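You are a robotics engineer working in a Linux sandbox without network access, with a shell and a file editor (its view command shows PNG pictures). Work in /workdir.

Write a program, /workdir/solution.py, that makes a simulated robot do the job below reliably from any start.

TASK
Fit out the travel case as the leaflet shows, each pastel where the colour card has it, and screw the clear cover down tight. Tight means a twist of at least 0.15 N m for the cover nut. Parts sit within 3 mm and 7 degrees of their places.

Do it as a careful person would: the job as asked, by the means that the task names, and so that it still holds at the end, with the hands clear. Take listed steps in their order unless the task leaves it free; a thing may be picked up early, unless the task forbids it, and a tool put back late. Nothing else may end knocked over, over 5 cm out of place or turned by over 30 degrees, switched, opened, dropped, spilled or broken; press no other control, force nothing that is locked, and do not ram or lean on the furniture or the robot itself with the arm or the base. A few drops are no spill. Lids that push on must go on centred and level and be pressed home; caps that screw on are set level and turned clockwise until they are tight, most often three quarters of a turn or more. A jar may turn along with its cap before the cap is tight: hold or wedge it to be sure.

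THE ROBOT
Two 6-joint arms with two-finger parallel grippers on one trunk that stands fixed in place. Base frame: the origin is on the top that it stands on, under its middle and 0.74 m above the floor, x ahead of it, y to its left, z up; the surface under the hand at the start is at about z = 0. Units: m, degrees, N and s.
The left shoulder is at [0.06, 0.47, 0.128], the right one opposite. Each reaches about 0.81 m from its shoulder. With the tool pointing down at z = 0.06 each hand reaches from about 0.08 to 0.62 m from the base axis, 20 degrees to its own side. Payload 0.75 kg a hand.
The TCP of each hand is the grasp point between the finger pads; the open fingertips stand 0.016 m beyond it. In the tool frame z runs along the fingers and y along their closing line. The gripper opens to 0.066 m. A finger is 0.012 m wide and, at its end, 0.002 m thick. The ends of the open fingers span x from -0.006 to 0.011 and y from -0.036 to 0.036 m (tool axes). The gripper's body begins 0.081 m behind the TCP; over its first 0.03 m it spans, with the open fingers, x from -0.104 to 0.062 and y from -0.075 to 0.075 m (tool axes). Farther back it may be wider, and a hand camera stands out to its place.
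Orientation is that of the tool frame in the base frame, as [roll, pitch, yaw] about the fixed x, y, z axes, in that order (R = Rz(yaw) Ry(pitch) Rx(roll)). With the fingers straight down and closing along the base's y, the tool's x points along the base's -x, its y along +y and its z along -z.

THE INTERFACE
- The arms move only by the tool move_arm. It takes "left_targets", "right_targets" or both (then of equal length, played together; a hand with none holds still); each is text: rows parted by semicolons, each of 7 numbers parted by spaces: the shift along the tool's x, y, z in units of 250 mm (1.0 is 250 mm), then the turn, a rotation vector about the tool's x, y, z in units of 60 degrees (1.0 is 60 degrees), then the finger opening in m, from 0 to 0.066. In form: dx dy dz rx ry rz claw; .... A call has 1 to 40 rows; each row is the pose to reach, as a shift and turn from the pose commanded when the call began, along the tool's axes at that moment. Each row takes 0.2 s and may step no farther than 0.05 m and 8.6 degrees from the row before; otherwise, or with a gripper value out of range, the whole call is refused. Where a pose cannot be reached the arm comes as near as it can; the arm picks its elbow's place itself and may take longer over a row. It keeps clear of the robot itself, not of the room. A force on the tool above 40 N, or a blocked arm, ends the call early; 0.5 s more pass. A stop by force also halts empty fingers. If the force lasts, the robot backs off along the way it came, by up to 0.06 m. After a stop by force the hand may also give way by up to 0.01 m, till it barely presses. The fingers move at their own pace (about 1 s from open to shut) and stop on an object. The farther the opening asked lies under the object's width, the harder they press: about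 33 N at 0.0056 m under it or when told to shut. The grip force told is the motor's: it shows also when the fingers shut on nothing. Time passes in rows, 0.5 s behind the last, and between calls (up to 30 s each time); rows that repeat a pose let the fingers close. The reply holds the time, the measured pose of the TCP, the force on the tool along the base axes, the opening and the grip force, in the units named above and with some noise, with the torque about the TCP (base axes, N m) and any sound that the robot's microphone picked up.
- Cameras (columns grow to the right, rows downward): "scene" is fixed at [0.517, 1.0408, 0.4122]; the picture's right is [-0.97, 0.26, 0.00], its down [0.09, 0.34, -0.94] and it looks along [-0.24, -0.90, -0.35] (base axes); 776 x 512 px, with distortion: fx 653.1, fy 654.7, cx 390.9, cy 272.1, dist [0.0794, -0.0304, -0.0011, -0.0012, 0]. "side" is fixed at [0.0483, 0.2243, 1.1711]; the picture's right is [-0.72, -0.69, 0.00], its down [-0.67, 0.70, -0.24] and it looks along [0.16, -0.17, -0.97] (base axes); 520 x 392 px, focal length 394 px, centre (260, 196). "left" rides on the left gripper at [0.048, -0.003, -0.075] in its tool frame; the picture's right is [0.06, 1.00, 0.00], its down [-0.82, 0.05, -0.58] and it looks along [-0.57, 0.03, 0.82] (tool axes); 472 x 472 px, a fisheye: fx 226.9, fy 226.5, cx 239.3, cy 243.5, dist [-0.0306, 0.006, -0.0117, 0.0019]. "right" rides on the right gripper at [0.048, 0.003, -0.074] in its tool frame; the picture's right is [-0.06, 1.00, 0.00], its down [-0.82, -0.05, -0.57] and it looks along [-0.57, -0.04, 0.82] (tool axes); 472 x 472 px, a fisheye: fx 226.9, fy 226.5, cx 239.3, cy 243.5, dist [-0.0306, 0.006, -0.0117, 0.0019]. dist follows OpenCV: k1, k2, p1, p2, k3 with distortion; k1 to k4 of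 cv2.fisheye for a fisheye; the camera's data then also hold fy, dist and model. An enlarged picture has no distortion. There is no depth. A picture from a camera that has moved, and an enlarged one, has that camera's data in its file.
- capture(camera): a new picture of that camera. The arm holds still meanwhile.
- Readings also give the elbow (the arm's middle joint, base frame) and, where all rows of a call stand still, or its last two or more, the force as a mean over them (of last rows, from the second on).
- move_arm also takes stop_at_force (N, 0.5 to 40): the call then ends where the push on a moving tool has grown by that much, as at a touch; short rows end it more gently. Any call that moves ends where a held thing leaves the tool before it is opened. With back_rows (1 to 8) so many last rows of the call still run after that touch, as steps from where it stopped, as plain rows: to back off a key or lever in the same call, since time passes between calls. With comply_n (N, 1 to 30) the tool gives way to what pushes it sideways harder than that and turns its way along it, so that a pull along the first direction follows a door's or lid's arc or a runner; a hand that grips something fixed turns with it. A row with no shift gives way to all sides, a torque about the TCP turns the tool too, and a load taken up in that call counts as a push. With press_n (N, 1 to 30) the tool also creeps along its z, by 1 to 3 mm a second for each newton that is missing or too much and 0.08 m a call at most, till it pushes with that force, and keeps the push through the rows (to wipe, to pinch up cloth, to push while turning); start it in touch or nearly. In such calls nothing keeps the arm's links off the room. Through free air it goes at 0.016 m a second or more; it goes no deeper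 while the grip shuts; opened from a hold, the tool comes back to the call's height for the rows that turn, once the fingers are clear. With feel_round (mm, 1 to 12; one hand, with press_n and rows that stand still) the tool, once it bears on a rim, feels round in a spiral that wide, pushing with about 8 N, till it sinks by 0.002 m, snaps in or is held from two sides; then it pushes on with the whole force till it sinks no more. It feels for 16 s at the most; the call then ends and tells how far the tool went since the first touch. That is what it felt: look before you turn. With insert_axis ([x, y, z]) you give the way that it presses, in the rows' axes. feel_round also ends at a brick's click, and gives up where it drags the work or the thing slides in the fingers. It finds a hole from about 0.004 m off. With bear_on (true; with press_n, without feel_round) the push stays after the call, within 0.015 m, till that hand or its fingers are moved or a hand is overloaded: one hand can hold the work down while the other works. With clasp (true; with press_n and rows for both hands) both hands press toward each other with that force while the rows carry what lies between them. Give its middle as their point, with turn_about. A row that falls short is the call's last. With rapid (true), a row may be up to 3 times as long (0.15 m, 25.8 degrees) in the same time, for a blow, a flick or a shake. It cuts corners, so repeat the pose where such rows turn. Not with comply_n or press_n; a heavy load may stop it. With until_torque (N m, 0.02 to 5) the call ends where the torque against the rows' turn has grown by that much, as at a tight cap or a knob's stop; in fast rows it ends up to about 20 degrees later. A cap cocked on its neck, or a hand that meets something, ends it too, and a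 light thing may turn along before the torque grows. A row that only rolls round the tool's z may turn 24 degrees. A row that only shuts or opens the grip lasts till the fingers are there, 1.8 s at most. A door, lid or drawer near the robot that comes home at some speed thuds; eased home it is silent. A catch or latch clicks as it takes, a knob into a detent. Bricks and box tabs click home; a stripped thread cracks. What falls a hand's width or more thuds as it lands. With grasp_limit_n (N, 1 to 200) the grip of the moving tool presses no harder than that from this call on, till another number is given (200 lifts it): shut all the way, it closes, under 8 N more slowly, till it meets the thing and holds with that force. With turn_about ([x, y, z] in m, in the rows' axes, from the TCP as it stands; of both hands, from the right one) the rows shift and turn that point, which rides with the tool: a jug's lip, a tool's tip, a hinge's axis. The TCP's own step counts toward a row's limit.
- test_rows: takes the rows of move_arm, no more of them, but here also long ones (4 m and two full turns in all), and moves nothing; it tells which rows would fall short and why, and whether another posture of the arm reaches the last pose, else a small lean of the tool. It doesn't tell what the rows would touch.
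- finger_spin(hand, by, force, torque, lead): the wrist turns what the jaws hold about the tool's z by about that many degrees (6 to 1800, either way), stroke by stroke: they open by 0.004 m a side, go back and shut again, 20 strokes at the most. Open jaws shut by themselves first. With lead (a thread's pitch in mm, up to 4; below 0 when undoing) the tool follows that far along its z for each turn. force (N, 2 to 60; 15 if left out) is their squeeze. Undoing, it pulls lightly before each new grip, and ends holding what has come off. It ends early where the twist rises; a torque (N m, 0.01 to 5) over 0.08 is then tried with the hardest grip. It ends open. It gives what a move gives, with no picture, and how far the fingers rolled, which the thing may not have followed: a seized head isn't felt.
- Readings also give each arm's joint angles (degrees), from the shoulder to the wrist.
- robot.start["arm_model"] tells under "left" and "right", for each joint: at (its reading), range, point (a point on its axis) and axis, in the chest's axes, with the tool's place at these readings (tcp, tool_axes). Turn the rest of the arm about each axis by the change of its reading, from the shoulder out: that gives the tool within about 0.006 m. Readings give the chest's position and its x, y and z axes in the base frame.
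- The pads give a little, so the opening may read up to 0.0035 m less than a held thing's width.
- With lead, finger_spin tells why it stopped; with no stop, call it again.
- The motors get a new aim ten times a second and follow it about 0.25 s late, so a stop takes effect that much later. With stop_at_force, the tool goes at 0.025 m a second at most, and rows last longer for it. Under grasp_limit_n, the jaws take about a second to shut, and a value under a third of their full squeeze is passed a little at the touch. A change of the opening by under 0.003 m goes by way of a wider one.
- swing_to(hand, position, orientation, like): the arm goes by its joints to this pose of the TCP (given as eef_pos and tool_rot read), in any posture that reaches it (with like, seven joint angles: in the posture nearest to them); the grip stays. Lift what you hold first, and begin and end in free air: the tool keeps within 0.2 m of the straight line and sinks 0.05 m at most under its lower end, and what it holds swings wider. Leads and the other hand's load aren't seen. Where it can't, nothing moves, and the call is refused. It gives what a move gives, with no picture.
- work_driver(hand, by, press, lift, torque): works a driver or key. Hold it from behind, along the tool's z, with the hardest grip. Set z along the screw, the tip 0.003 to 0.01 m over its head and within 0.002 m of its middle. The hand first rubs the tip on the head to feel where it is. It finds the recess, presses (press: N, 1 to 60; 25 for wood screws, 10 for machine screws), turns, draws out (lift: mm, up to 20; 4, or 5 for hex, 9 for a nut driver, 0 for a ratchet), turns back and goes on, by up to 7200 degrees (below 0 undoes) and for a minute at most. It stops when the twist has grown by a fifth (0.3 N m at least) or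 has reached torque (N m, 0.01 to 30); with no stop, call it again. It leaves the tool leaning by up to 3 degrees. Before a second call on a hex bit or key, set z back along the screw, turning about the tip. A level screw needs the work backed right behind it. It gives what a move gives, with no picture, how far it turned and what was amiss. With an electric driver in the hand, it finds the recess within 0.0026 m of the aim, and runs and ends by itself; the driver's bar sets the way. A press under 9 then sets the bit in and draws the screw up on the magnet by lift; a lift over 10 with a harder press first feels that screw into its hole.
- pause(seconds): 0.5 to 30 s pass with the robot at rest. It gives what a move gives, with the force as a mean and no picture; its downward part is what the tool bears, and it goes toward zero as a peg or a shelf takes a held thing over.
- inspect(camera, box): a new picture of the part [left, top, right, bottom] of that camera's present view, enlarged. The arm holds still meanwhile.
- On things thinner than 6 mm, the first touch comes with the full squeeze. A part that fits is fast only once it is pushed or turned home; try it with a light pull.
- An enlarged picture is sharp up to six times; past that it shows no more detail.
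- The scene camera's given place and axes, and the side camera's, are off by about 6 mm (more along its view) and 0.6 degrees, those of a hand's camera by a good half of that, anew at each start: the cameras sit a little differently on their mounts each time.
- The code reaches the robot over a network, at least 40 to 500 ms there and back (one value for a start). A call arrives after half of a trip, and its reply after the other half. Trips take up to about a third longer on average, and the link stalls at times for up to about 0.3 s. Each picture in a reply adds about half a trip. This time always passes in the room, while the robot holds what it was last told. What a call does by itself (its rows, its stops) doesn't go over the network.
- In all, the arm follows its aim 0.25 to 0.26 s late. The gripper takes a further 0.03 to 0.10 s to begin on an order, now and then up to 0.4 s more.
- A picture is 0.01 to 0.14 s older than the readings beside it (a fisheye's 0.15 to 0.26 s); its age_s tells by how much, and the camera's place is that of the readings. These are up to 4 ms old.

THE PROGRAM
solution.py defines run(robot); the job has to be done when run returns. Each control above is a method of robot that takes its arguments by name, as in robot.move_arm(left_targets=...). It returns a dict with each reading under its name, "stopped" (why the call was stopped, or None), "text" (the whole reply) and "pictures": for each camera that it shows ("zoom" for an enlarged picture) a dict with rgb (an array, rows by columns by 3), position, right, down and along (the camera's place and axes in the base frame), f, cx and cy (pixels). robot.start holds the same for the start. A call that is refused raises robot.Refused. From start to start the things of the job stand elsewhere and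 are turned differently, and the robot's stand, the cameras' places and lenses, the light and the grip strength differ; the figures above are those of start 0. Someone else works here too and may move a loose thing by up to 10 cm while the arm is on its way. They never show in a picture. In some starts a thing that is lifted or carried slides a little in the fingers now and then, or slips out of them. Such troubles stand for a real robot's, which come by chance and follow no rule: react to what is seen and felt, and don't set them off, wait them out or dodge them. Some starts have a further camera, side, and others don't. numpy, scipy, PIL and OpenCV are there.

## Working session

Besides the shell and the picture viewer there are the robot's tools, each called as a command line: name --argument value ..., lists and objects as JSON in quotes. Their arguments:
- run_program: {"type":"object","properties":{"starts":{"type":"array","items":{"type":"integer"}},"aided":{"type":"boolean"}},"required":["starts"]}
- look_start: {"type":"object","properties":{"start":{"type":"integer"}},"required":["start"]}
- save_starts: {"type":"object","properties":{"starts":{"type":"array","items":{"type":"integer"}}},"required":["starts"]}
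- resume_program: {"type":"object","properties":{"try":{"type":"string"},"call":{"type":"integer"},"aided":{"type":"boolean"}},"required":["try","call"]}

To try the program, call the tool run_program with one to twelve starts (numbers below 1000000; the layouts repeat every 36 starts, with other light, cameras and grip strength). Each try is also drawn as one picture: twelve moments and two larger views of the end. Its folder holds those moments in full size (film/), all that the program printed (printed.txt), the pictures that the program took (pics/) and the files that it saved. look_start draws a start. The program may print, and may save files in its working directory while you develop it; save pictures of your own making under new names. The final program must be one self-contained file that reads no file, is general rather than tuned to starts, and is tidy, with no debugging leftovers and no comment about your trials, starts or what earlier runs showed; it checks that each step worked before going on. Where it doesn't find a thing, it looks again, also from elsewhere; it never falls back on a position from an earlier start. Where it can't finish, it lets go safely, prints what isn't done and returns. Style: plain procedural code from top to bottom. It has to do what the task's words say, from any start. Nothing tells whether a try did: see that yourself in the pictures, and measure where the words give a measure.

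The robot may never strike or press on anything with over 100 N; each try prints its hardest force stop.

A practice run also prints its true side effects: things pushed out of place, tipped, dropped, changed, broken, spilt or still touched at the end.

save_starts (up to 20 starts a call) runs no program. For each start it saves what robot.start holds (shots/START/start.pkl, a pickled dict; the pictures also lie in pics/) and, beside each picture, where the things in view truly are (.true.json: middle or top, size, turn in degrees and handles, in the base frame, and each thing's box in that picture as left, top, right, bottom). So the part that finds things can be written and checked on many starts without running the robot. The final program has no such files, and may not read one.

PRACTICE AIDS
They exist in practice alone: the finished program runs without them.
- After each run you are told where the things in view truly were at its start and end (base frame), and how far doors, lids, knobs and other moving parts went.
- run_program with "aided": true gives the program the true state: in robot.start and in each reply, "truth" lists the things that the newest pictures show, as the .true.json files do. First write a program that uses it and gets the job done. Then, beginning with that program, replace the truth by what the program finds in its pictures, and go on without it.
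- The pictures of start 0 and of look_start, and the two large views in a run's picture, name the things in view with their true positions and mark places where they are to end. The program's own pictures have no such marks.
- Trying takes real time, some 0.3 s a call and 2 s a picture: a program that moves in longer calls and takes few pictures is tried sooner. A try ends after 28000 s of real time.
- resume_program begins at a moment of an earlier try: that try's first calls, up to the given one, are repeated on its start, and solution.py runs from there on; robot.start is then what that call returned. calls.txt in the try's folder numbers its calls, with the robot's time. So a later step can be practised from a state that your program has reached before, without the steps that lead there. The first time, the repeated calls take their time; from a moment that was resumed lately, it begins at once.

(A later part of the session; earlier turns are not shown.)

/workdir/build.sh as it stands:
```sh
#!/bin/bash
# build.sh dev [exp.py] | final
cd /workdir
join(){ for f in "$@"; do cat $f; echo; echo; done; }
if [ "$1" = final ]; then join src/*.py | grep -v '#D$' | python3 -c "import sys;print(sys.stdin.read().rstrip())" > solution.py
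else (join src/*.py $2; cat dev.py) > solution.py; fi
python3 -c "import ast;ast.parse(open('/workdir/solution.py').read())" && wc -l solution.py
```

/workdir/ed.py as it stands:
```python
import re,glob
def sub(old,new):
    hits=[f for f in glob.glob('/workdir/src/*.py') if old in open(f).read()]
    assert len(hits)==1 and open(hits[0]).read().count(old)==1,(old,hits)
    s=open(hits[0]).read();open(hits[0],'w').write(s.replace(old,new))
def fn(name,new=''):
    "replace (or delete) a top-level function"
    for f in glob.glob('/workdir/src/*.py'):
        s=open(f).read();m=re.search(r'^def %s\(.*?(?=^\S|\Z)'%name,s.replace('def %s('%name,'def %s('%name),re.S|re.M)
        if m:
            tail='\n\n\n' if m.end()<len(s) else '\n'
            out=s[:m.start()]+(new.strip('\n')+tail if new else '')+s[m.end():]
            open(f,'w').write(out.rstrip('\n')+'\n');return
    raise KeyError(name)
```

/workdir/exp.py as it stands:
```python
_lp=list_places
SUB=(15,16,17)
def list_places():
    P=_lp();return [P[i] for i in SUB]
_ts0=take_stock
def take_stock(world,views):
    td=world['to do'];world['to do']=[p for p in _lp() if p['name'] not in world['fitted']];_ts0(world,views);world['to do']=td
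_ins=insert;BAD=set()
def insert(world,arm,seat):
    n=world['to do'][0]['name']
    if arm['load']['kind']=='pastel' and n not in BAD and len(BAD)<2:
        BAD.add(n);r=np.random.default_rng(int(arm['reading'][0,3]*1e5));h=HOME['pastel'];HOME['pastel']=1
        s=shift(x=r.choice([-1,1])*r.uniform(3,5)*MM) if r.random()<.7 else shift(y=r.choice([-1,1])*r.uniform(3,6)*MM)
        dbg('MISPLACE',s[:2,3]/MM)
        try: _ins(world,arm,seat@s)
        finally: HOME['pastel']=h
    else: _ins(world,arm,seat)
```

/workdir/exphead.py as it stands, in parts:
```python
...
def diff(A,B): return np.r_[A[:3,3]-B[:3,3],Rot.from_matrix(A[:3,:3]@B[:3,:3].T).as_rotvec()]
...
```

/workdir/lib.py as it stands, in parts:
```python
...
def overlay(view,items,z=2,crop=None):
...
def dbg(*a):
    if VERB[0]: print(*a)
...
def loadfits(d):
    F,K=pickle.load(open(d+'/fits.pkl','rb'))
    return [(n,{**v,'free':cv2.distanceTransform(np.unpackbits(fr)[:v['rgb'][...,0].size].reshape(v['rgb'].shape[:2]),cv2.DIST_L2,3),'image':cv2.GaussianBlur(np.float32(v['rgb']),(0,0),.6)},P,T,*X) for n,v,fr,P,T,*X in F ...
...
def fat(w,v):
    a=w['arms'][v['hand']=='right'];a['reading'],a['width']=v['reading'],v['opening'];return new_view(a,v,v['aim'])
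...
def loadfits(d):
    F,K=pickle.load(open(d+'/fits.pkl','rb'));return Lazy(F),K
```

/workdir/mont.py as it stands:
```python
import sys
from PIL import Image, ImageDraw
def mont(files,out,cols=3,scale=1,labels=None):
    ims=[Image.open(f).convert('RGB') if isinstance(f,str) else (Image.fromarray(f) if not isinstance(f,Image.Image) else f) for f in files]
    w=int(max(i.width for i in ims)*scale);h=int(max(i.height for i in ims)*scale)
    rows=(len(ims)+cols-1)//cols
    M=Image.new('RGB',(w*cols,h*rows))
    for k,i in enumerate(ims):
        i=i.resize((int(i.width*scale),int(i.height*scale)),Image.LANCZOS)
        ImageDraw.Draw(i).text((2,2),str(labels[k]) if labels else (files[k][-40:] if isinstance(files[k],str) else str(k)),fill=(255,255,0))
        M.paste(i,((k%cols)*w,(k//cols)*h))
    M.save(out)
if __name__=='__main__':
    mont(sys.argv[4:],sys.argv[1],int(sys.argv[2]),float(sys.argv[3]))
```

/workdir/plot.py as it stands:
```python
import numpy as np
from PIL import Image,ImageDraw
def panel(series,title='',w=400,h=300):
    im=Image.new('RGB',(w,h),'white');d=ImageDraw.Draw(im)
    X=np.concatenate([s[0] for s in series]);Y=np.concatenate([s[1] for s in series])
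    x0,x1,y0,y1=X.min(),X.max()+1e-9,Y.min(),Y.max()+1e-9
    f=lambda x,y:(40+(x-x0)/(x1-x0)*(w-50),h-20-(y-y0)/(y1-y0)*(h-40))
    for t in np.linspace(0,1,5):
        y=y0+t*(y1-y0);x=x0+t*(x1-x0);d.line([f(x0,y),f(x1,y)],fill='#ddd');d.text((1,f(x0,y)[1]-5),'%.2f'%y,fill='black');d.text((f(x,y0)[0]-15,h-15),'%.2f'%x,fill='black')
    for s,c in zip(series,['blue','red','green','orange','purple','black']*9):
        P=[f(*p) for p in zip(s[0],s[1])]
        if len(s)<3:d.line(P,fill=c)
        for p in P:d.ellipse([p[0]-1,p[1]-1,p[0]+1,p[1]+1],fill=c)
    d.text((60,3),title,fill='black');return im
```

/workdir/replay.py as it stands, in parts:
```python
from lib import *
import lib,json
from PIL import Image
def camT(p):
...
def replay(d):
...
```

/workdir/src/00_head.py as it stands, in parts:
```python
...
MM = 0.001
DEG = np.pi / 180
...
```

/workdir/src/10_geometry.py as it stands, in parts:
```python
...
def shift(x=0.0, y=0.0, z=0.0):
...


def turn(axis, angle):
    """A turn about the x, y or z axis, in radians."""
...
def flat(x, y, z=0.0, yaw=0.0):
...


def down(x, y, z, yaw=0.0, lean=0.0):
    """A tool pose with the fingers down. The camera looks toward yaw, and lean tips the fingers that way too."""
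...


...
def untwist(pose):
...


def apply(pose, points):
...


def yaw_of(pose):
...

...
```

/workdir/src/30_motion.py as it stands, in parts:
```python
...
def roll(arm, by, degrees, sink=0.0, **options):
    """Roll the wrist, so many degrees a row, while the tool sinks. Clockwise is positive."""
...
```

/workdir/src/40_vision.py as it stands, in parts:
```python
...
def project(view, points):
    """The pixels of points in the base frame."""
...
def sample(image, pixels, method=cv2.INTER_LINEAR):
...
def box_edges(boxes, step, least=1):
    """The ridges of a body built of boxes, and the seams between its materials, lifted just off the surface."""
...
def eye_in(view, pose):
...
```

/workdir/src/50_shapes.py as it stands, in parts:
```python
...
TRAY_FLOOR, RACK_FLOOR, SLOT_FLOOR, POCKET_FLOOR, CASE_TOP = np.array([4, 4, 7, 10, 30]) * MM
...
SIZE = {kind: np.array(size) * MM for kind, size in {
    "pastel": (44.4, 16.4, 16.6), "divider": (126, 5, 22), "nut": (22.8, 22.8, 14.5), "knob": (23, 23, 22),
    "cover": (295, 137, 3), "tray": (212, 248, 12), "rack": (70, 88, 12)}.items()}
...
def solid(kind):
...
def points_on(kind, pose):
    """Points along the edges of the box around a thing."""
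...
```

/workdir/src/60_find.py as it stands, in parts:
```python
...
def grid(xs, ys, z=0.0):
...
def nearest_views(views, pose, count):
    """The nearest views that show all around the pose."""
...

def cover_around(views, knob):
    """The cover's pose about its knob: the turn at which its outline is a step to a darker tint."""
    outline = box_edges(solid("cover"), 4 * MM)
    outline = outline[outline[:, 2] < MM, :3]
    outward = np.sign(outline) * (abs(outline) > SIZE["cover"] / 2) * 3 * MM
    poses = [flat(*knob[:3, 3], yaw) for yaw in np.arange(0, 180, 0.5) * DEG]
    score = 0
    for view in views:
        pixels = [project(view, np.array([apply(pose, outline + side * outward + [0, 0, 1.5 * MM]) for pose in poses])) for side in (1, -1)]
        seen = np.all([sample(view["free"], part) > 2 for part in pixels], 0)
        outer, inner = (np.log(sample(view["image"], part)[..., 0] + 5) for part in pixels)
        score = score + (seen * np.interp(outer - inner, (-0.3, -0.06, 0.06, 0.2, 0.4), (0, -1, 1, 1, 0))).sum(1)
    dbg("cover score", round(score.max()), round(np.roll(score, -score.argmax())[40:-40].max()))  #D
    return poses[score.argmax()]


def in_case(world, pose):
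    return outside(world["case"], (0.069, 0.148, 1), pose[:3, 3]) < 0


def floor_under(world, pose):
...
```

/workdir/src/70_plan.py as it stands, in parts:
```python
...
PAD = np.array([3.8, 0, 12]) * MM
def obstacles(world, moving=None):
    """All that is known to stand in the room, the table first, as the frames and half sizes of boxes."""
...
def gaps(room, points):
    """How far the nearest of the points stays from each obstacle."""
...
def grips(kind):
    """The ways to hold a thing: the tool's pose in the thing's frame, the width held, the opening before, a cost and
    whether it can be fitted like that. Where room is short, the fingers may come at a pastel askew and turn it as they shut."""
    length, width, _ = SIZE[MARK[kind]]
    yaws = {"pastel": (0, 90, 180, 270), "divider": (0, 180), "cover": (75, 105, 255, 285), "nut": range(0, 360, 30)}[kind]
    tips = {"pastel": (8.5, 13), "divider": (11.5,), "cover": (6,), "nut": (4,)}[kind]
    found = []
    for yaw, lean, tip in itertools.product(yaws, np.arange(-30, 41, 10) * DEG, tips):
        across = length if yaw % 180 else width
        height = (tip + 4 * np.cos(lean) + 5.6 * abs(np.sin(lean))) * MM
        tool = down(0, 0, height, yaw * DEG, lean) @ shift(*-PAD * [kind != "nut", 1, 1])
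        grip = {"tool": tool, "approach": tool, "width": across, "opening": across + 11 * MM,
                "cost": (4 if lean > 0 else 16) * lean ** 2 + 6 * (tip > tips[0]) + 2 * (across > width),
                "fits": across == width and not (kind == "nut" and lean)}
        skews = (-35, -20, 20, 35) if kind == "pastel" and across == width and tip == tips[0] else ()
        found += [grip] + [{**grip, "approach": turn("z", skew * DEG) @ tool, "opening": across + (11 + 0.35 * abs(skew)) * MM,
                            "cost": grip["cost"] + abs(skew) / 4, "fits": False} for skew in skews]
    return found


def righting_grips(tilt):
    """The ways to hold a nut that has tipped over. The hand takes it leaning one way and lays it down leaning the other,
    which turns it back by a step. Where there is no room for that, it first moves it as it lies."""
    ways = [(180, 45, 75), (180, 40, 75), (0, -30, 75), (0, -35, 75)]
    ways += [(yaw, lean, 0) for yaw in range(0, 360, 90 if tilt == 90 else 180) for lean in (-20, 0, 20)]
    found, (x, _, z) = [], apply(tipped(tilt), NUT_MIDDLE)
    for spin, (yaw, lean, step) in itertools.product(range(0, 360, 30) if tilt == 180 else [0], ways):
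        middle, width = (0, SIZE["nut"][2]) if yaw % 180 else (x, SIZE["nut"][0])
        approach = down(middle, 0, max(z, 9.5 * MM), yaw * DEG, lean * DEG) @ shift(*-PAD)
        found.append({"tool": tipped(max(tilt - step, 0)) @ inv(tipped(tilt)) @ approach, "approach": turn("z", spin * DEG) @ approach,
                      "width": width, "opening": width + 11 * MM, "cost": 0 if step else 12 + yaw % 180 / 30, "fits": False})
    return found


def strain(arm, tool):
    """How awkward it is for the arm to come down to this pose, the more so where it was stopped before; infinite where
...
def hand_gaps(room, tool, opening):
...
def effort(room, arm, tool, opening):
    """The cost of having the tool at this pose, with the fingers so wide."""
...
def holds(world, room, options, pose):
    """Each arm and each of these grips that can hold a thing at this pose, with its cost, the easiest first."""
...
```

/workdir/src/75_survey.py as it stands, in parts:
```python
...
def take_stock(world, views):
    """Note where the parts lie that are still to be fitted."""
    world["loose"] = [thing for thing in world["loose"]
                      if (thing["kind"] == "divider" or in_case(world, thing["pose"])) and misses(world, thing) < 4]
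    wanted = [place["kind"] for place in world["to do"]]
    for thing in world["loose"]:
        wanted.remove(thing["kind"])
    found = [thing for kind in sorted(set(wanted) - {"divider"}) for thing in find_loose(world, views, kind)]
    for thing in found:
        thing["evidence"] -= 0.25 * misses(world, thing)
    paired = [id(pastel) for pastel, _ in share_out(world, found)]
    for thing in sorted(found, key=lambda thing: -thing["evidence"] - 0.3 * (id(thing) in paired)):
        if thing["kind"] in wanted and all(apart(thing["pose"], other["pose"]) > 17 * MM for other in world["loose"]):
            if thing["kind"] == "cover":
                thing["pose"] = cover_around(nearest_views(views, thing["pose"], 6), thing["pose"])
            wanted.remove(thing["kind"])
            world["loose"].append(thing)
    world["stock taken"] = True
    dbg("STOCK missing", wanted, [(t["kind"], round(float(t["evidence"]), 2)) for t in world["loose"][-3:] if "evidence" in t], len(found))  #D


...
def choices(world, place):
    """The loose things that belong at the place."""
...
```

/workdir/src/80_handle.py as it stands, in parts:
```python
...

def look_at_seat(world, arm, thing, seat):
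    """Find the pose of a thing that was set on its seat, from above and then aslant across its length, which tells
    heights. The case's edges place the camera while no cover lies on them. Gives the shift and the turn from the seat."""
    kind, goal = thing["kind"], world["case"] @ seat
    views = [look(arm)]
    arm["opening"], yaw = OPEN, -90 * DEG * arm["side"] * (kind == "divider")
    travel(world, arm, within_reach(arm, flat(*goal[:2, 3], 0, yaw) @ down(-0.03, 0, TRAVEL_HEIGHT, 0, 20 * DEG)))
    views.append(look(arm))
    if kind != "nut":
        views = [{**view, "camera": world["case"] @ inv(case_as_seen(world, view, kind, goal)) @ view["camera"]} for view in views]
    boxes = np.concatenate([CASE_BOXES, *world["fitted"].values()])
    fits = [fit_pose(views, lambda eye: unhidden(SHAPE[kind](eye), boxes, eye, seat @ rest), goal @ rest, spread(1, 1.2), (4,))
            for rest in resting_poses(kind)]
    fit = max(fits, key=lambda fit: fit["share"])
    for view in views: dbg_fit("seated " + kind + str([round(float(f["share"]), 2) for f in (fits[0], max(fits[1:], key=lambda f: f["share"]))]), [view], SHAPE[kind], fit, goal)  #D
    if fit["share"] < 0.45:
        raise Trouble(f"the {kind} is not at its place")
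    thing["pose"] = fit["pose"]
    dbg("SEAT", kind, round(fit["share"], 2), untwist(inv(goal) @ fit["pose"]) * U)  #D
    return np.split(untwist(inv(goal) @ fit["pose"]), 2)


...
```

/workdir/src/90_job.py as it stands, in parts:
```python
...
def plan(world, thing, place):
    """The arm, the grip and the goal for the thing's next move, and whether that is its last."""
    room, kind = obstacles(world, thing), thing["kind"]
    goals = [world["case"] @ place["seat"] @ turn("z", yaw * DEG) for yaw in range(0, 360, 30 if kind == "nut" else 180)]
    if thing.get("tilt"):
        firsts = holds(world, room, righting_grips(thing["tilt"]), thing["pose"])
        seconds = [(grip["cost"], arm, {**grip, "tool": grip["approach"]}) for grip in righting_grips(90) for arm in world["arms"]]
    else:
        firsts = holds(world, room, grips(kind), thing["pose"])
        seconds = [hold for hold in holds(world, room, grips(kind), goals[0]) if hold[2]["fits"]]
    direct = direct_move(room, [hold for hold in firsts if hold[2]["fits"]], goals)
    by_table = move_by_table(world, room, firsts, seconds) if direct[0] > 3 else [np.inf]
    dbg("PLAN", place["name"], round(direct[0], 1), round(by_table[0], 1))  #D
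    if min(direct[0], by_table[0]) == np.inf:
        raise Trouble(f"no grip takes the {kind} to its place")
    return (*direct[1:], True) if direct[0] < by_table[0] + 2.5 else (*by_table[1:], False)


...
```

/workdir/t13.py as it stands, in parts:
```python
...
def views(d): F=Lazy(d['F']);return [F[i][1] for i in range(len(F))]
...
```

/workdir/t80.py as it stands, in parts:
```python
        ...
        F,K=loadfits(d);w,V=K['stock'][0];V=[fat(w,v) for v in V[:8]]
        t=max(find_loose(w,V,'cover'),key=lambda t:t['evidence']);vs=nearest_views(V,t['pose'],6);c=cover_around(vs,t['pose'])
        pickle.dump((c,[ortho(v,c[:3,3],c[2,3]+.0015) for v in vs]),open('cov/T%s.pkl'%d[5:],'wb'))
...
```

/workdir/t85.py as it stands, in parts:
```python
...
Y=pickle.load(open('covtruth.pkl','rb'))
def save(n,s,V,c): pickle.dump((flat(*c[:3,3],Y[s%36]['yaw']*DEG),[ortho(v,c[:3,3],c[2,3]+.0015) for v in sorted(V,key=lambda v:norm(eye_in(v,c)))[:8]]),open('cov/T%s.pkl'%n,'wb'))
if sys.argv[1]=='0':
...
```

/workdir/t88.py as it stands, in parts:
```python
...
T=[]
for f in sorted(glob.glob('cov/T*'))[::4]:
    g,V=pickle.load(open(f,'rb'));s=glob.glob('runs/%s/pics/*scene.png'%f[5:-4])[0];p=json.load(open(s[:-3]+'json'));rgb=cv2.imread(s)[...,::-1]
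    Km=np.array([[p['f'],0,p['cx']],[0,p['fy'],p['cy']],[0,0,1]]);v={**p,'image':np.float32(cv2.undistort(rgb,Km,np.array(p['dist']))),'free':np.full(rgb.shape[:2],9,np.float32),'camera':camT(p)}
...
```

View /workdir/o.png

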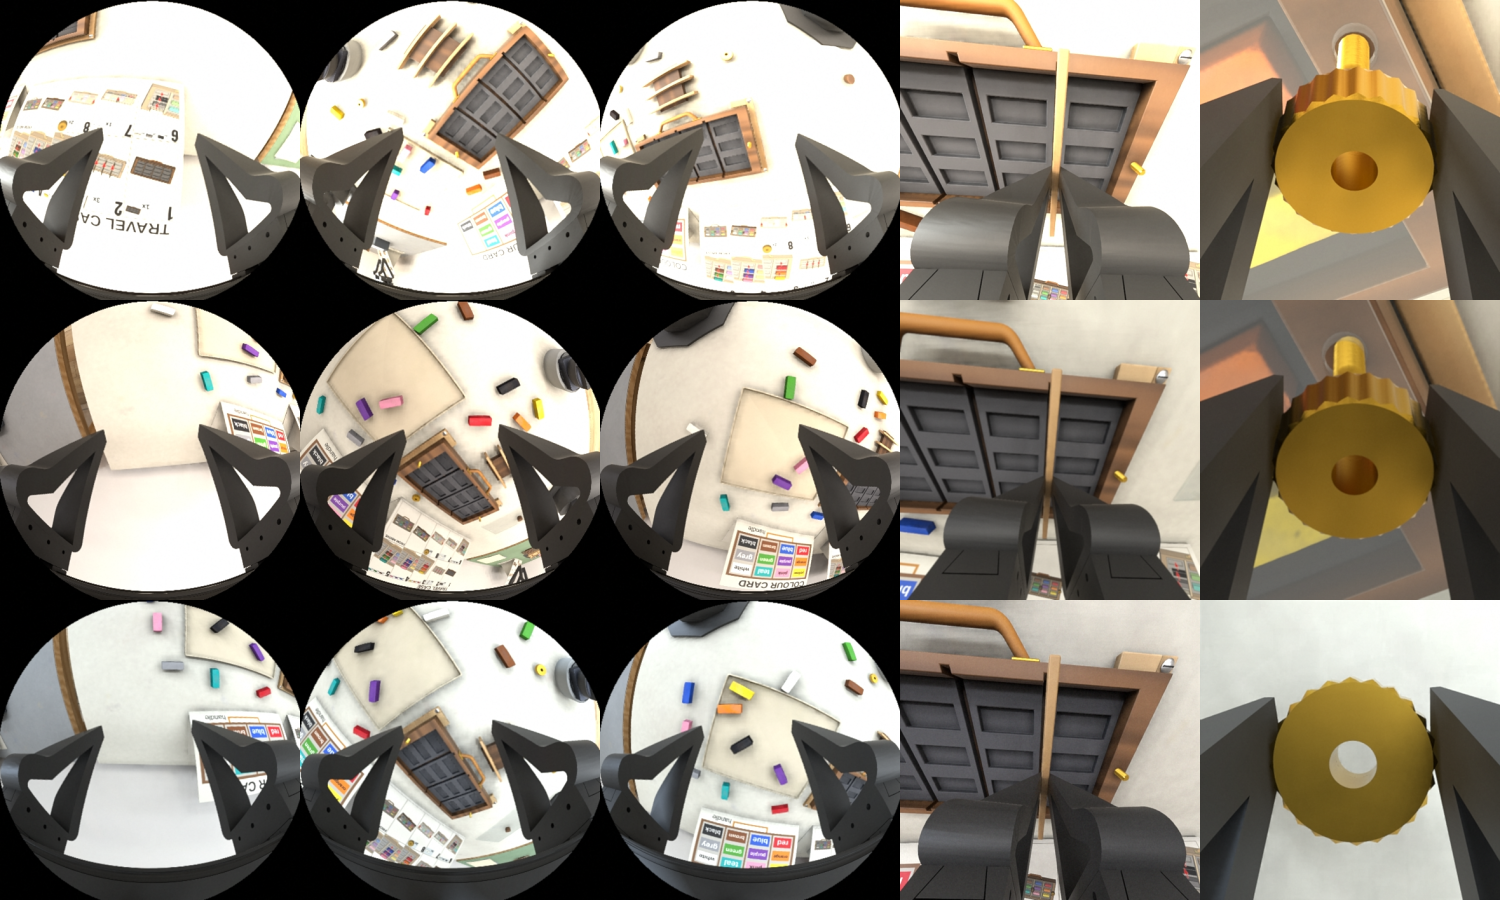

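```bash
cd /workdir && rm o.png; for i in 0 1; do mv cov/T046_41001_$i.pkl cov/T046_start41001.$i.pkl; done; sed -i "s/s=glob.glob('runs\/%s\/pics\/\*scene.png'%f\[5:-4\])\[0\]/s=glob.glob('runs\/%s\/pics\/*scene.png'%f[5:].split('.')[0])[0]/; s/sorted(glob.glob('cov\/T\*'))\[::4\]/[f for f in sorted(glob.glob('cov\/T*')) if glob.glob('runs\/%s\/pics\/*scene.png'%f[5:].split('.')[0])][::-3]/" t88.py; python3 t88.py | tail -1; ls o.png; ls -d runs/03[0-4]*/pics | wc -l
```

```text
['runs/046_start41001/pics/000_scene.png', 'runs/046_start41001/pics/000_scene.json']
o.png
12
```

View /workdir/o.png

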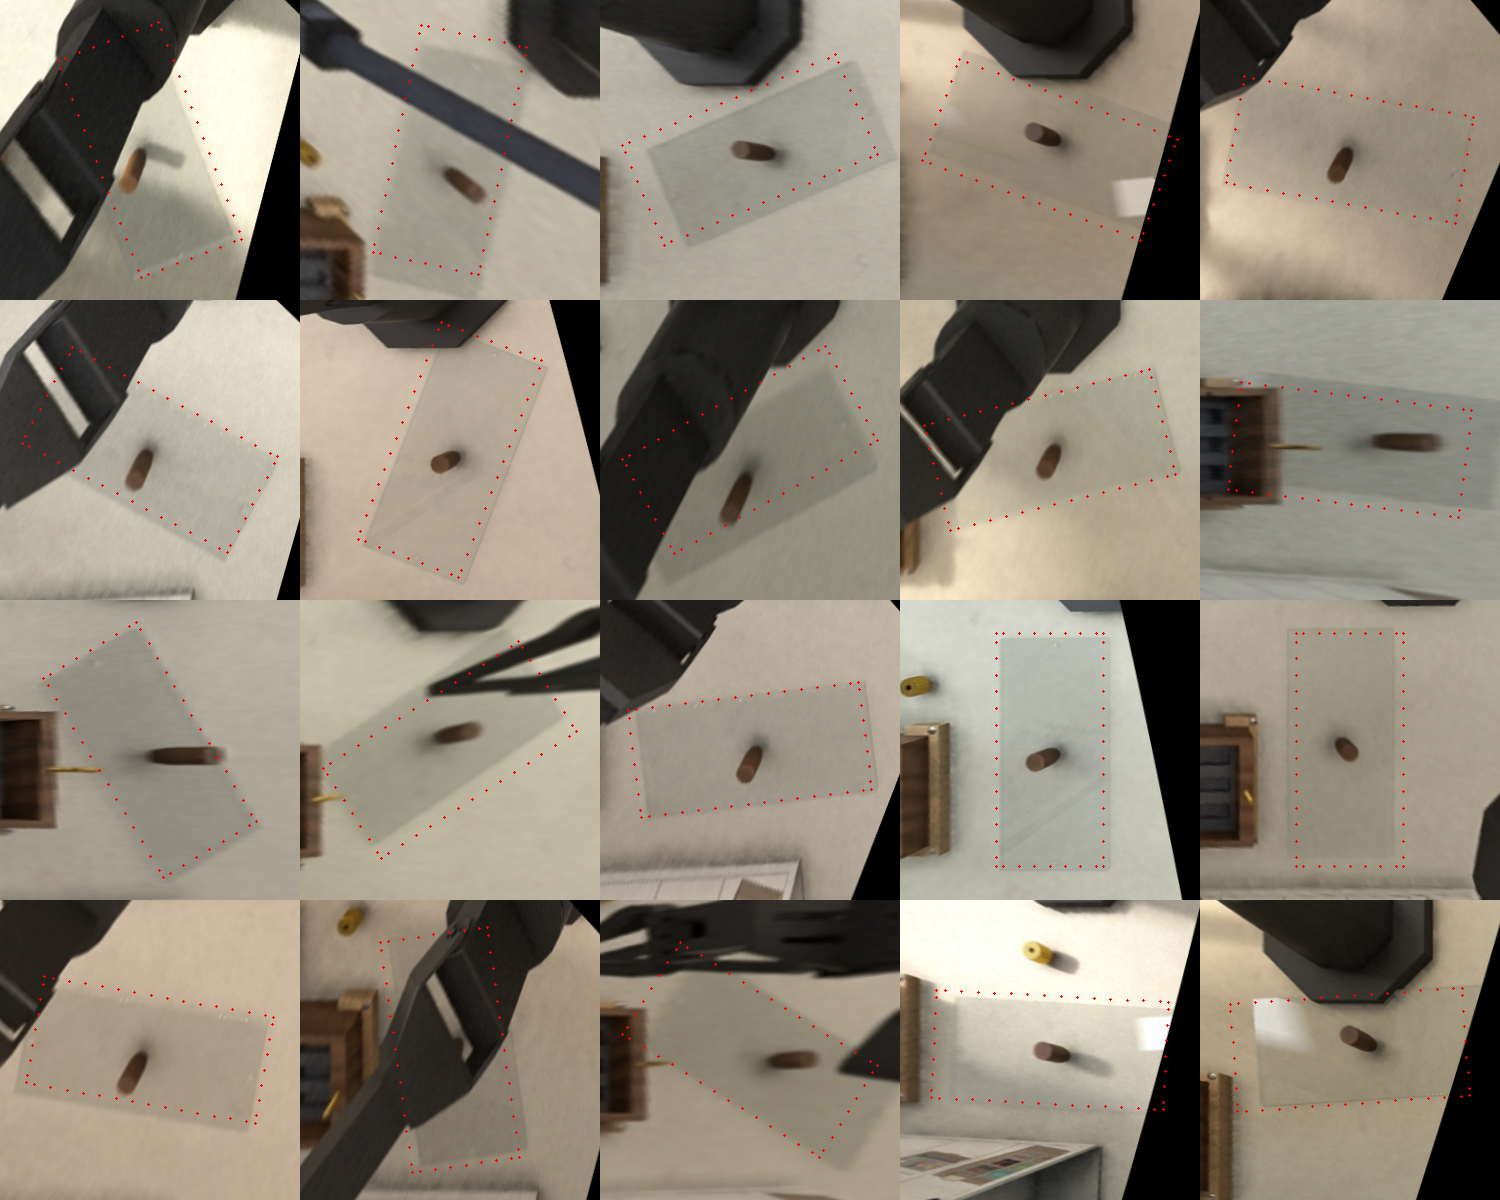

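```bash
cd /workdir && rm cov/T* && sed -i 's/sorted(V,key=lambda v:norm(eye_in(v,c)))\[:8\]/nearest_views(V,c,10)/' t85.py && export OMP_NUM_THREADS=1; python3 t85.py 0 & python3 t85.py 1; wait
cat > t89.py <<'E'
from lib import *
def load(f):
    g,V=pickle.load(open(f,'rb'));return g,[{**v,'image':np.float32(v['image']),'free':np.float32(v['free'])*9} for v in V]
out=box_edges(solid('cover'),4*MM);out=out[out[:,2]<MM,:3];ow=np.sign(out)*(abs(out)>SIZE['cover']/2)*MM;ow[:,2]=0
Y=np.arange(0,180,1.);res={};NV=[]
for f in sorted(glob.glob('cov/T*')):
    g,V=load(f);S={};NV.append((len(V),sum(v['eye'][1]<0 for v in V)))
    for v in V:
        r=v['eye']-g[:3,3];k=max(3,.9*norm(r)**2/r[2]/227/MM)
        pts=np.array([[apply(flat(*g[:3,3],yaw_of(g)+y*DEG),out+o*k*ow+[0,0,.0015]) for y in Y] for o in(3,1,-1,-3)])
        px=project(v,pts);seen=np.all([sample(v['free'],p)>2 for p in px],0);I=np.array([sample(v['image'],p) for p in px]);L=np.log(I+5).mean(-1)
        d=L[1]-L[2];a,b=L[0]-L[1],L[2]-L[3];e=d-(a+b)/2
        f1=lambda x,k=.06:np.interp(x,(-.3,-k,k,.2,.4),(0,-1,1,1,0))
        calm=1/(1+((abs(a)+abs(b))/.06)**2)
        for n,x in dict(mean=f1(d,.03),step=f1(e,.03),step6=f1(e),calm=f1(e,.03)*calm,calm6=f1(e)*calm,calm15=f1(e,.015)*calm,rat=f1(e/(1+(abs(a)+abs(b))/.02),.03),rat2=e/(abs(e)+abs(a)+abs(b)+.02)*(abs(d)<.3),rat3=e/(abs(e)+3*abs(a)+3*abs(b)+.02)*(abs(d)<.3)).items(): S[n]=S.get(n,0)+(x*seen).sum(1)
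    for n,s in S.items(): res.setdefault(n,[]).append((round(float(s[14:-14].max()/np.r_[s[:7],s[-6:]].max()),2),f[5:-4],(s.argmax()+90)%180-90))
for k,r in res.items(): print(k,np.median([x[0] for x in r]),[x[:2] for x in sorted(r)[-4:]],max(abs(x[2]) for x in r))
print(np.bincount(np.array(NV)[:,0]),np.bincount(np.array(NV)[:,1]))
E
python3 t89.py
```

```text
mean 0.39 [(0.75, '046_41001_0'), (0.75, '046_41001_1'), (0.84, '038_start55'), (1.38, '038_start84')] 35
step 0.17 [(0.61, '034_start26'), (0.64, '046_41001_1'), (0.84, '042_start34374'), (0.88, '042_start31474')] 9
step6 0.18 [(0.74, '034_start26'), (0.9, '042_start34374'), (0.98, '046_41001_1'), (1.03, '042_start31474')] 20
calm 0.15 [(0.42, '038_start84'), (0.43, '033_start68'), (0.46, '042_start31474'), (0.58, '042_start34374')] 4
calm6 0.16 [(0.4, '034_start26'), (0.4, '038_start55'), (0.45, '042_start31474'), (0.53, '042_start34374')] 4
calm15 0.19 [(0.49, '042_start31474'), (0.58, '033_start68'), (0.6, '038_start84'), (0.63, '042_start34374')] 4
rat 0.18 [(0.5, '038_start55'), (0.56, '034_start26'), (0.6, '046_41001_1'), (0.78, '042_start31474')] 4
rat2 0.18 [(0.57, '042_start34374'), (0.58, '042_start31474'), (0.6, '046_41001_1'), (0.66, '034_start26')] 4
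rat3 0.20500000000000002 [(0.52, '038_start55'), (0.55, '033_start68'), (0.56, '042_start31474'), (0.65, '034_start26')] 5
[ 0  0  0  6 19 26 17 12] [ 0 26 53  1]
```

```bash
cd /workdir && python3 - <<'E'
from ed import *
fn('cover_around','''def cover_around(views, knob):
    """The cover's pose about its knob: the turn at which its outline is a step to a darker tint with an even tone on
    both sides, unlike the soft edge of a shadow."""
    rim = box_edges(solid("cover"), 4 * MM)
    rim = rim[rim[:, 2] < MM, :3]
    outward = np.sign(rim) * (abs(rim) > SIZE["cover"] / 2)
    poses, score = [flat(*knob[:3, 3], yaw * DEG) for yaw in range(180)], 0
    for view in nearest_views(views, knob, 8):
        eye = eye_in(view, knob)
        gap = max(3 * MM, 0.9 * eye @ eye / eye[2] / view["f"])
        pixels = [project(view, np.array([apply(pose, rim + side * gap * outward + [0, 0, 1.5 * MM]) for pose in poses]))
                  for side in (-3, -1, 1, 3)]
        seen = np.all([sample(view["free"], part) > 2 for part in pixels], 0)
        within, across, beyond = np.diff([np.log(sample(view["image"], part) + 5).mean(2) for part in pixels], axis=0)
        step = np.interp(across - (within + beyond) / 2, (-0.3, -0.04, 0.04, 0.2, 0.4), (0, -1, 1, 1, 0))
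        score = score + (seen * step / (1 + ((abs(within) + abs(beyond)) / 0.06) ** 2)).sum(1)
    dbg("cover score", score.argmax(), round(score.max()), round(np.roll(score, -score.argmax())[14:-14].max()))  #D
    return poses[score.argmax()]
''')
sub('cover_around(nearest_views(views, thing["pose"], 6), thing["pose"])','cover_around(views, thing["pose"])')
sub('''def look_at_seat(world''','''def cover_skew(world, view):
    """The knob looks the same every 30 degrees, but a cover that lies so far askew leaves a corner of the case without
    its haze. Gives that turn, or none."""
    darkest = []
    for y in (0, 110, -110):
        pixels = project(view, apply(world["case"], grid(np.arange(-60, -29, 2) * MM, np.arange(y - 20, y + 21, 2) * MM, CASE_TOP)))
        darkest.append(np.percentile(np.where(sample(view["free"], pixels) > 2, sample(view["image"], pixels).min(2), 255), 10))
    dbg("haze", np.array(darkest))  #D
    return turn("z", (0, -30, 30)[np.argmin(np.multiply(darkest, (0.58, 1, 1)))] * DEG)


def look_at_seat(world''')
sub('''    thing["pose"] = fit["pose"]
    dbg("SEAT", kind, round(fit["share"], 2), untwist(inv(goal) @ fit["pose"]) * U)  #D
    return np.split(untwist(inv(goal) @ fit["pose"]), 2)''','''    thing["pose"] = fit["pose"] @ cover_skew(world, views[1]) if kind == "cover" else fit["pose"]
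    dbg("SEAT", kind, round(fit["share"], 2), untwist(inv(goal) @ thing["pose"]) * U)  #D
    return np.split(untwist(inv(goal) @ thing["pose"]), 2)''')
E
cat > t90.py <<'E'
from replay import *
w,V,view,S=replay('runs/046_start41792');V=[view(k) for k in S[1]];w['to do']=w['to do'][4:];w['loose']=[];take_stock(w,V)
t=choices(w,w['to do'][0])[0];print(t['pose'][:3,3]/MM,yaw_of(t['pose'])/DEG,[(p[:2,3]/MM,yaw_of(p)/DEG) for p,*_ in w['boards']])
room=obstacles(w,t);R=[]
for a in w['arms']:
    for g in grips('pastel'):
        T=t['pose']@g['approach'];G=hand_gaps(room,T,g['opening']);s=strain(a,T)
        if s<np.inf: R.append((round(G.min()/MM,1),a['name'],round(s,1),round(g['cost'],1),round(yaw_of(T)/DEG)%360-180,round(np.degrees(np.arccos(-T[2,2])))))
print(len(R),*sorted(R)[-6:],sep='\n')
pickle.dump(({k:x for k,x in w.items()},t),open('w41792.pkl','wb'))
T=[overlay(v,[np.concatenate([apply(p,box_edges(np.array([[0,h+.01,-wd/2-.008,wd/2+.008,0,.004,1]]),.002)[:,:3]) for p,wd,h in w['boards']])],3,(t['pose'][:3,3],450)) for v in nearest_views(V,t['pose'],3)]
cv2.imwrite('o.png',np.hstack(T)[...,::-1])
E
python3 t90.py; sed -n 1,57p src/10_geometry.py | grep -A4 "def down"; cat src/20_arm.py | sed -n 1,35p
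```

```text
[579.23  73.73   0.09] 31.081589906957163 [(array([ 488.37, -167.66]), np.float64(3.3825593704881642)), (array([494.73, 335.8 ]), np.float64(6.089588165283203))]
10
(np.float64(-39.7), 'left', np.float64(0.4), np.float64(3.1), -59, 30)
(np.float64(-39.7), 'left', np.float64(0.4), np.float64(9.1), -59, 30)
(np.float64(-6.6), 'left', np.float64(1.4), np.float64(6.9), 11, 40)
(np.float64(-3.0), 'left', np.float64(0.5), np.float64(10.7), -4, 40)
(np.float64(-3.0), 'left', np.float64(0.9), np.float64(9.8), -4, 30)
(np.float64(-3.0), 'left', np.float64(0.9), np.float64(13.1), 176, 30)
def down(x, y, z, yaw=0.0, lean=0.0):
    """A tool pose with the fingers down. The camera looks toward yaw, and lean tips the fingers that way too."""
    return flat(x, y, z, yaw) @ turn("y", np.pi - lean)


# ---------------------------------------------------------------- the arm as a model
# Joints, in radians: waist, shoulder (from upright), elbow, forearm roll, wrist pitch, tool roll.

UPPER_ARM, FOREARM, HAND = 0.3059, 0.3, 0.19975


def tool_pose(arm, q):
    return (shift(*arm["shoulder"]) @ turn("z", q[0]) @ turn("y", q[1]) @ shift(z=UPPER_ARM) @ turn("y", q[2])
            @ shift(z=FOREARM) @ turn("z", q[3]) @ turn("y", q[4]) @ turn("z", q[5]) @ shift(z=HAND))


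def joints(arm, pose):
    x, y, z = pose[:3, 3] - HAND * pose[:3, 2] - arm["shoulder"]
    elbow = np.arccos(np.clip((x * x + y * y + z * z - UPPER_ARM ** 2 - FOREARM ** 2) / (2 * UPPER_ARM * FOREARM), -1, 1))
    waist = np.arctan2(y, x)
    shoulder = np.arctan2(np.hypot(x, y), z) - np.arctan2(FOREARM * np.sin(elbow), UPPER_ARM + FOREARM * np.cos(elbow))
    wrist = turn("y", -shoulder - elbow) @ turn("z", -waist) @ pose
    return np.array([waist, shoulder, elbow, np.arctan2(wrist[1, 2], wrist[0, 2]),
                     np.arccos(np.clip(wrist[2, 2], -1, 1)), np.arctan2(wrist[2, 1], -wrist[2, 0])])


def loads(q):
    """The weight on each joint, as a share of that with the arm stretched out."""
    upper, fore, hand = np.sin([q[1], q[1] + q[2], q[1] + q[2] + q[4]])
    return np.array([0, 0.55 * upper + 0.38 * fore + 0.07 * hand, 0.85 * fore + 0.15 * hand, 0, hand, 0])


def true_pose(arm, reading):
    """Where the tool really is when the motors read this pose."""
    q = joints(arm, reading)
    errors = arm["errors"]
    return shift(*errors[12:15]) @ tool_pose(arm, q + errors[:6] + errors[6:12] * loads(q))


def reading_for(arm, pose):
```

View /workdir/o.png

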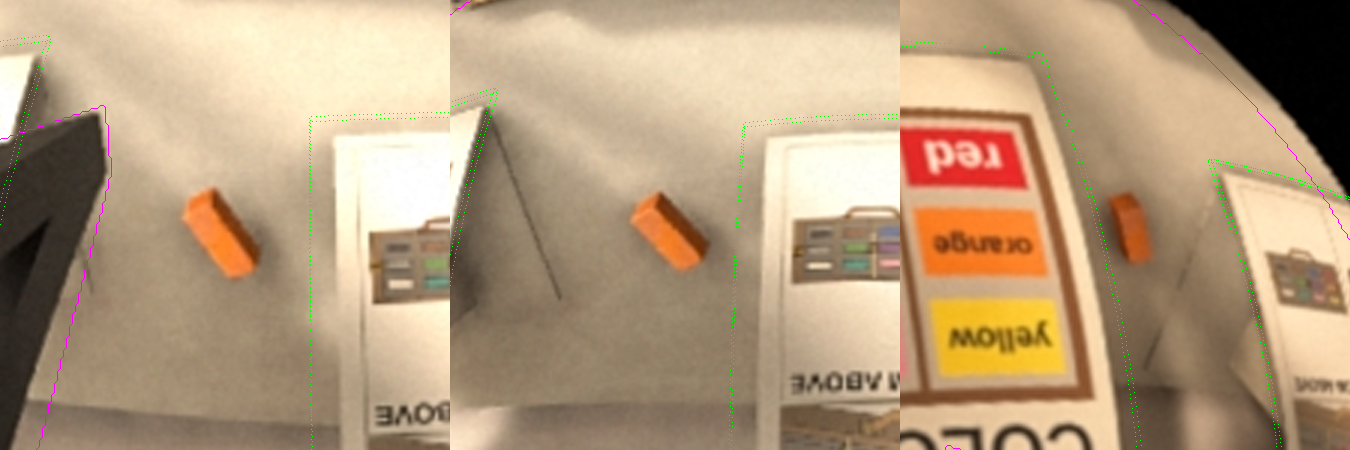

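```bash
cd /workdir && cat > t91.py <<'E'
from lib import *
D={int(d.split('start')[1])%36:d for d in sorted(glob.glob('runs/03[89]_*')+glob.glob('runs/04[0-2]_*'))};W={}
for s,d in sorted(D.items())[int(sys.argv[1])::2]:
    F,K=loadfits(d);w,V=K['stock'][0];take_stock(w,[fat(w,v) for v in V]);W[s]=w;F=K=None
pickle.dump(W,open('W36_%s.pkl'%sys.argv[1],'wb'))
E
export OMP_NUM_THREADS=1; python3 t91.py 0 & python3 t91.py 1; wait
cat > t92.py <<'E'
from lib import *
rng=np.random.default_rng(0);W=pickle.load(open('W36_%s.pkl'%sys.argv[1],'rb'));B=[];n=0
G={k:sorted(grips(k),key=lambda g:g['cost']) for k in('pastel','nut','cover')}
for s,w in W.items():
    for i,t in enumerate(w['loose']):
        if t['kind']=='divider': continue
        room=obstacles(w,t)
        for _ in range(12):
            a=rng.uniform(0,6.3);p=shift(*rng.uniform(.05,.1)*np.array([np.cos(a),np.sin(a)]))@t['pose']
            if floor_under(w,p)!=floor_under(w,t['pose']) or norm(p[:2,3])>max(.62,norm(t['pose'][:2,3])) or p[0,3]<-.03 or p[1,3]<-.55: continue
            g=gaps(room,points_on(t['kind'],shift(z=.03*0)@p)*[1,1,0]+[0,0,.009]);g=g[room[1][:,2]>.0021][1:]
            if g.min()<.015: continue
            n+=1
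            if not any(effort(room,arm,p@g['approach'],g['opening'])<np.inf for g in G[t['kind']] for arm in w['arms']): B.append((s,i,p))
print(n,len(B),[(W[s]['loose'][i]['kind'][0],*[int(x) for x in p[:2,3]/MM]) for s,i,p in B]);pickle.dump(B,open('B%s.pkl'%sys.argv[1],'wb'))
E
python3 t92.py 0 & python3 t92.py 1; wait
```

```text
938 1 [('p', 576, 43)]
1063 0 []
```

```bash
cd /workdir && sed -i 's/g.min()<.015/g.min()<.004/; s/range(12)/range(30)/' t92.py; export OMP_NUM_THREADS=1; python3 t92.py 0 & python3 t92.py 1; wait
python3 - <<'E'
from ed import *
sub('''def righting_grips(tilt):''','''def fetching_grips():
    """More ways to fetch a pastel out of a tight spot: by an end too, and at finer steps of turn and lean."""
    length, width, _ = SIZE["pastel"]
    found = []
    for along, yaw, lean in itertools.product((-13, 0, 13), range(0, 360, 10), np.arange(-30, 51, 10) * DEG):
        skew = (yaw + 90) % 180 - 90
        across, skew = (width, skew) if abs(skew) <= 50 else (length, skew - np.copysign(90, skew))
        height = (8.5 + 4 * np.cos(lean) + 5.6 * abs(np.sin(lean))) * MM
        tool, approach = (down(along * MM, 0, height, angle * DEG, lean) @ shift(*-PAD) for angle in (yaw - skew, yaw))
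        if across == width or not along and abs(skew) <= 10:
            found.append({"tool": tool, "approach": approach, "width": across, "opening": across + (11 + 0.5 * abs(skew)) * MM,
                          "cost": 4 * lean ** 2 + abs(skew) / 4 + abs(along) / 4, "fits": False})
    return found


def righting_grips(tilt):''')
sub('''        firsts = holds(world, room, grips(kind), thing["pose"])
''','''        firsts = holds(world, room, grips(kind), thing["pose"])
        if kind == "pastel" and not firsts:
            firsts = holds(world, room, fetching_grips(), thing["pose"])
''')
E
cat > t93.py <<'E'
from lib import *
C=[pickle.load(open('w41792.pkl','rb'))]
for k in '01':
    W=pickle.load(open('W36_%s.pkl'%k,'rb'));C+=[(W[s],W[s]['loose'][i],p) for s,i,p in pickle.load(open('B%s.pkl'%k,'rb'))]
for w,t,*p in C:
    if t['kind']!='pastel': continue
    p=p[0] if p else t['pose'];H=holds(w,obstacles(w,t),fetching_grips(),p)
    print((p[:2,3]/MM).astype(int),len(H),[(round(float(c-g['cost']),1),a['name'][0],round(yaw_of(inv(g['tool'])@g['approach'])/DEG),round(np.degrees(np.arccos(-g['tool'][2,2]))),round(apply(g['tool'],PAD)[0]/MM)) for c,a,g in H[:3]])
E
python3 t93.py
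```

```text
3453 16 [('p', 90, -349), ('p', 71, -350), ('n', 612, -63), ('p', 40, -341), ('p', 596, 31), ('p', 571, 36), ('p', 596, 27), ('p', 589, 64), ('p', 571, 98), ('p', 570, 49), ('p', 552, 95), ('p', 561, 30), ('p', 548, 24), ('p', 18, -71), ('p', -9, -352), ('p', 28, -352)]
3547 8 [('p', 42, -67), ('p', 609, 12), ('n', 570, 3), ('p', 51, -345), ('p', 81, -350), ('p', 550, 143), ('n', 25, 353), ('p', 580, 14)]
[579  73] 5 [(3.7, 'l', 19, 50, 0), (1.1, 'l', 19, 50, -13), (1.7, 'l', 25, 50, -13)]
[  90 -349] 0 []
[  71 -350] 0 []
[  40 -341] 2 [(8.0, 'r', 9, 30, 0), (1.3, 'r', -42, 30, 13)]
[596  31] 2 [(4.6, 'r', 6, 50, 0), (7.6, 'r', -30, 50, -13)]
[571  36] 4 [(1.5, 'r', 0, 50, 0), (0.9, 'r', 6, 50, 0), (7.1, 'r', -30, 50, -13)]
[596  27] 7 [(7.1, 'r', 6, 50, 0), (1.7, 'r', -30, 50, 0), (3.4, 'r', -25, 50, -13)]
[589  64] 2 [(1.7, 'l', 25, 50, -13), (13.4, 'l', 30, 40, -13)]
[571  98] 2 [(7.8, 'l', 8, 40, -13), (14.6, 'l', 13, 50, -13)]
[570  49] 11 [(1.6, 'l', 19, 50, 0), (1.1, 'l', 25, 50, 0), (0.7, 'l', 37, 40, 0)]
[552  95] 10 [(1.7, 'l', 9, 30, -13), (1.7, 'l', 9, 30, -13), (1.1, 'l', 8, 40, -13)]
[561  30] 0 []
[548  24] 0 []
[ 18 -71] 1 [(6.3, 'r', -9, 30, 0)]
[  -9 -352] 0 []
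[  28 -352] 0 []
[ 42 -67] 24 [(0.4, 'r', -9, 20, 0), (0.7, 'r', 28, 20, 13), (0.8, 'r', 26, 30, 13)]
[609  12] 7 [(2.0, 'l', 25, 50, 0), (1.4, 'l', 25, 50, -13), (4.7, 'l', 19, 50, -13)]
[  51 -345] 0 []
[  81 -350] 2 [(0.6, 'r', -34, 30, 13), (0.5, 'r', -42, 30, 13)]
[550 143] 8 [(2.6, 'l', 30, 40, 0), (3.0, 'l', 25, 50, 0), (1.6, 'l', 42, 30, -13)]
[580  14] 0 []
```

```bash
cd /workdir && cat > exp8.py <<'E'
_ca=cover_around;_fill=fill
def cover_around(views,knob):
    p=_ca(views,knob);L=[(.324,.432,30),(.326,.388,-30),(.31,.458,60),(.292,.37,-60),(.339,.476,90)]
    x,y,e=min(L,key=lambda l:norm(p[:2,3]-l[:2]));e*=norm(p[:2,3]-(x,y))<.012;dbg('XERR',e);return p@turn('z',e*DEG)
def fill(world,place):
    if place['kind']!='cover':
        if not place.get('skip'): world['to do'].append({**place,'skip':1})
        return
    _fill(world,place)
E
./build.sh dev exp8.py
```

```text
1767 solution.py
```

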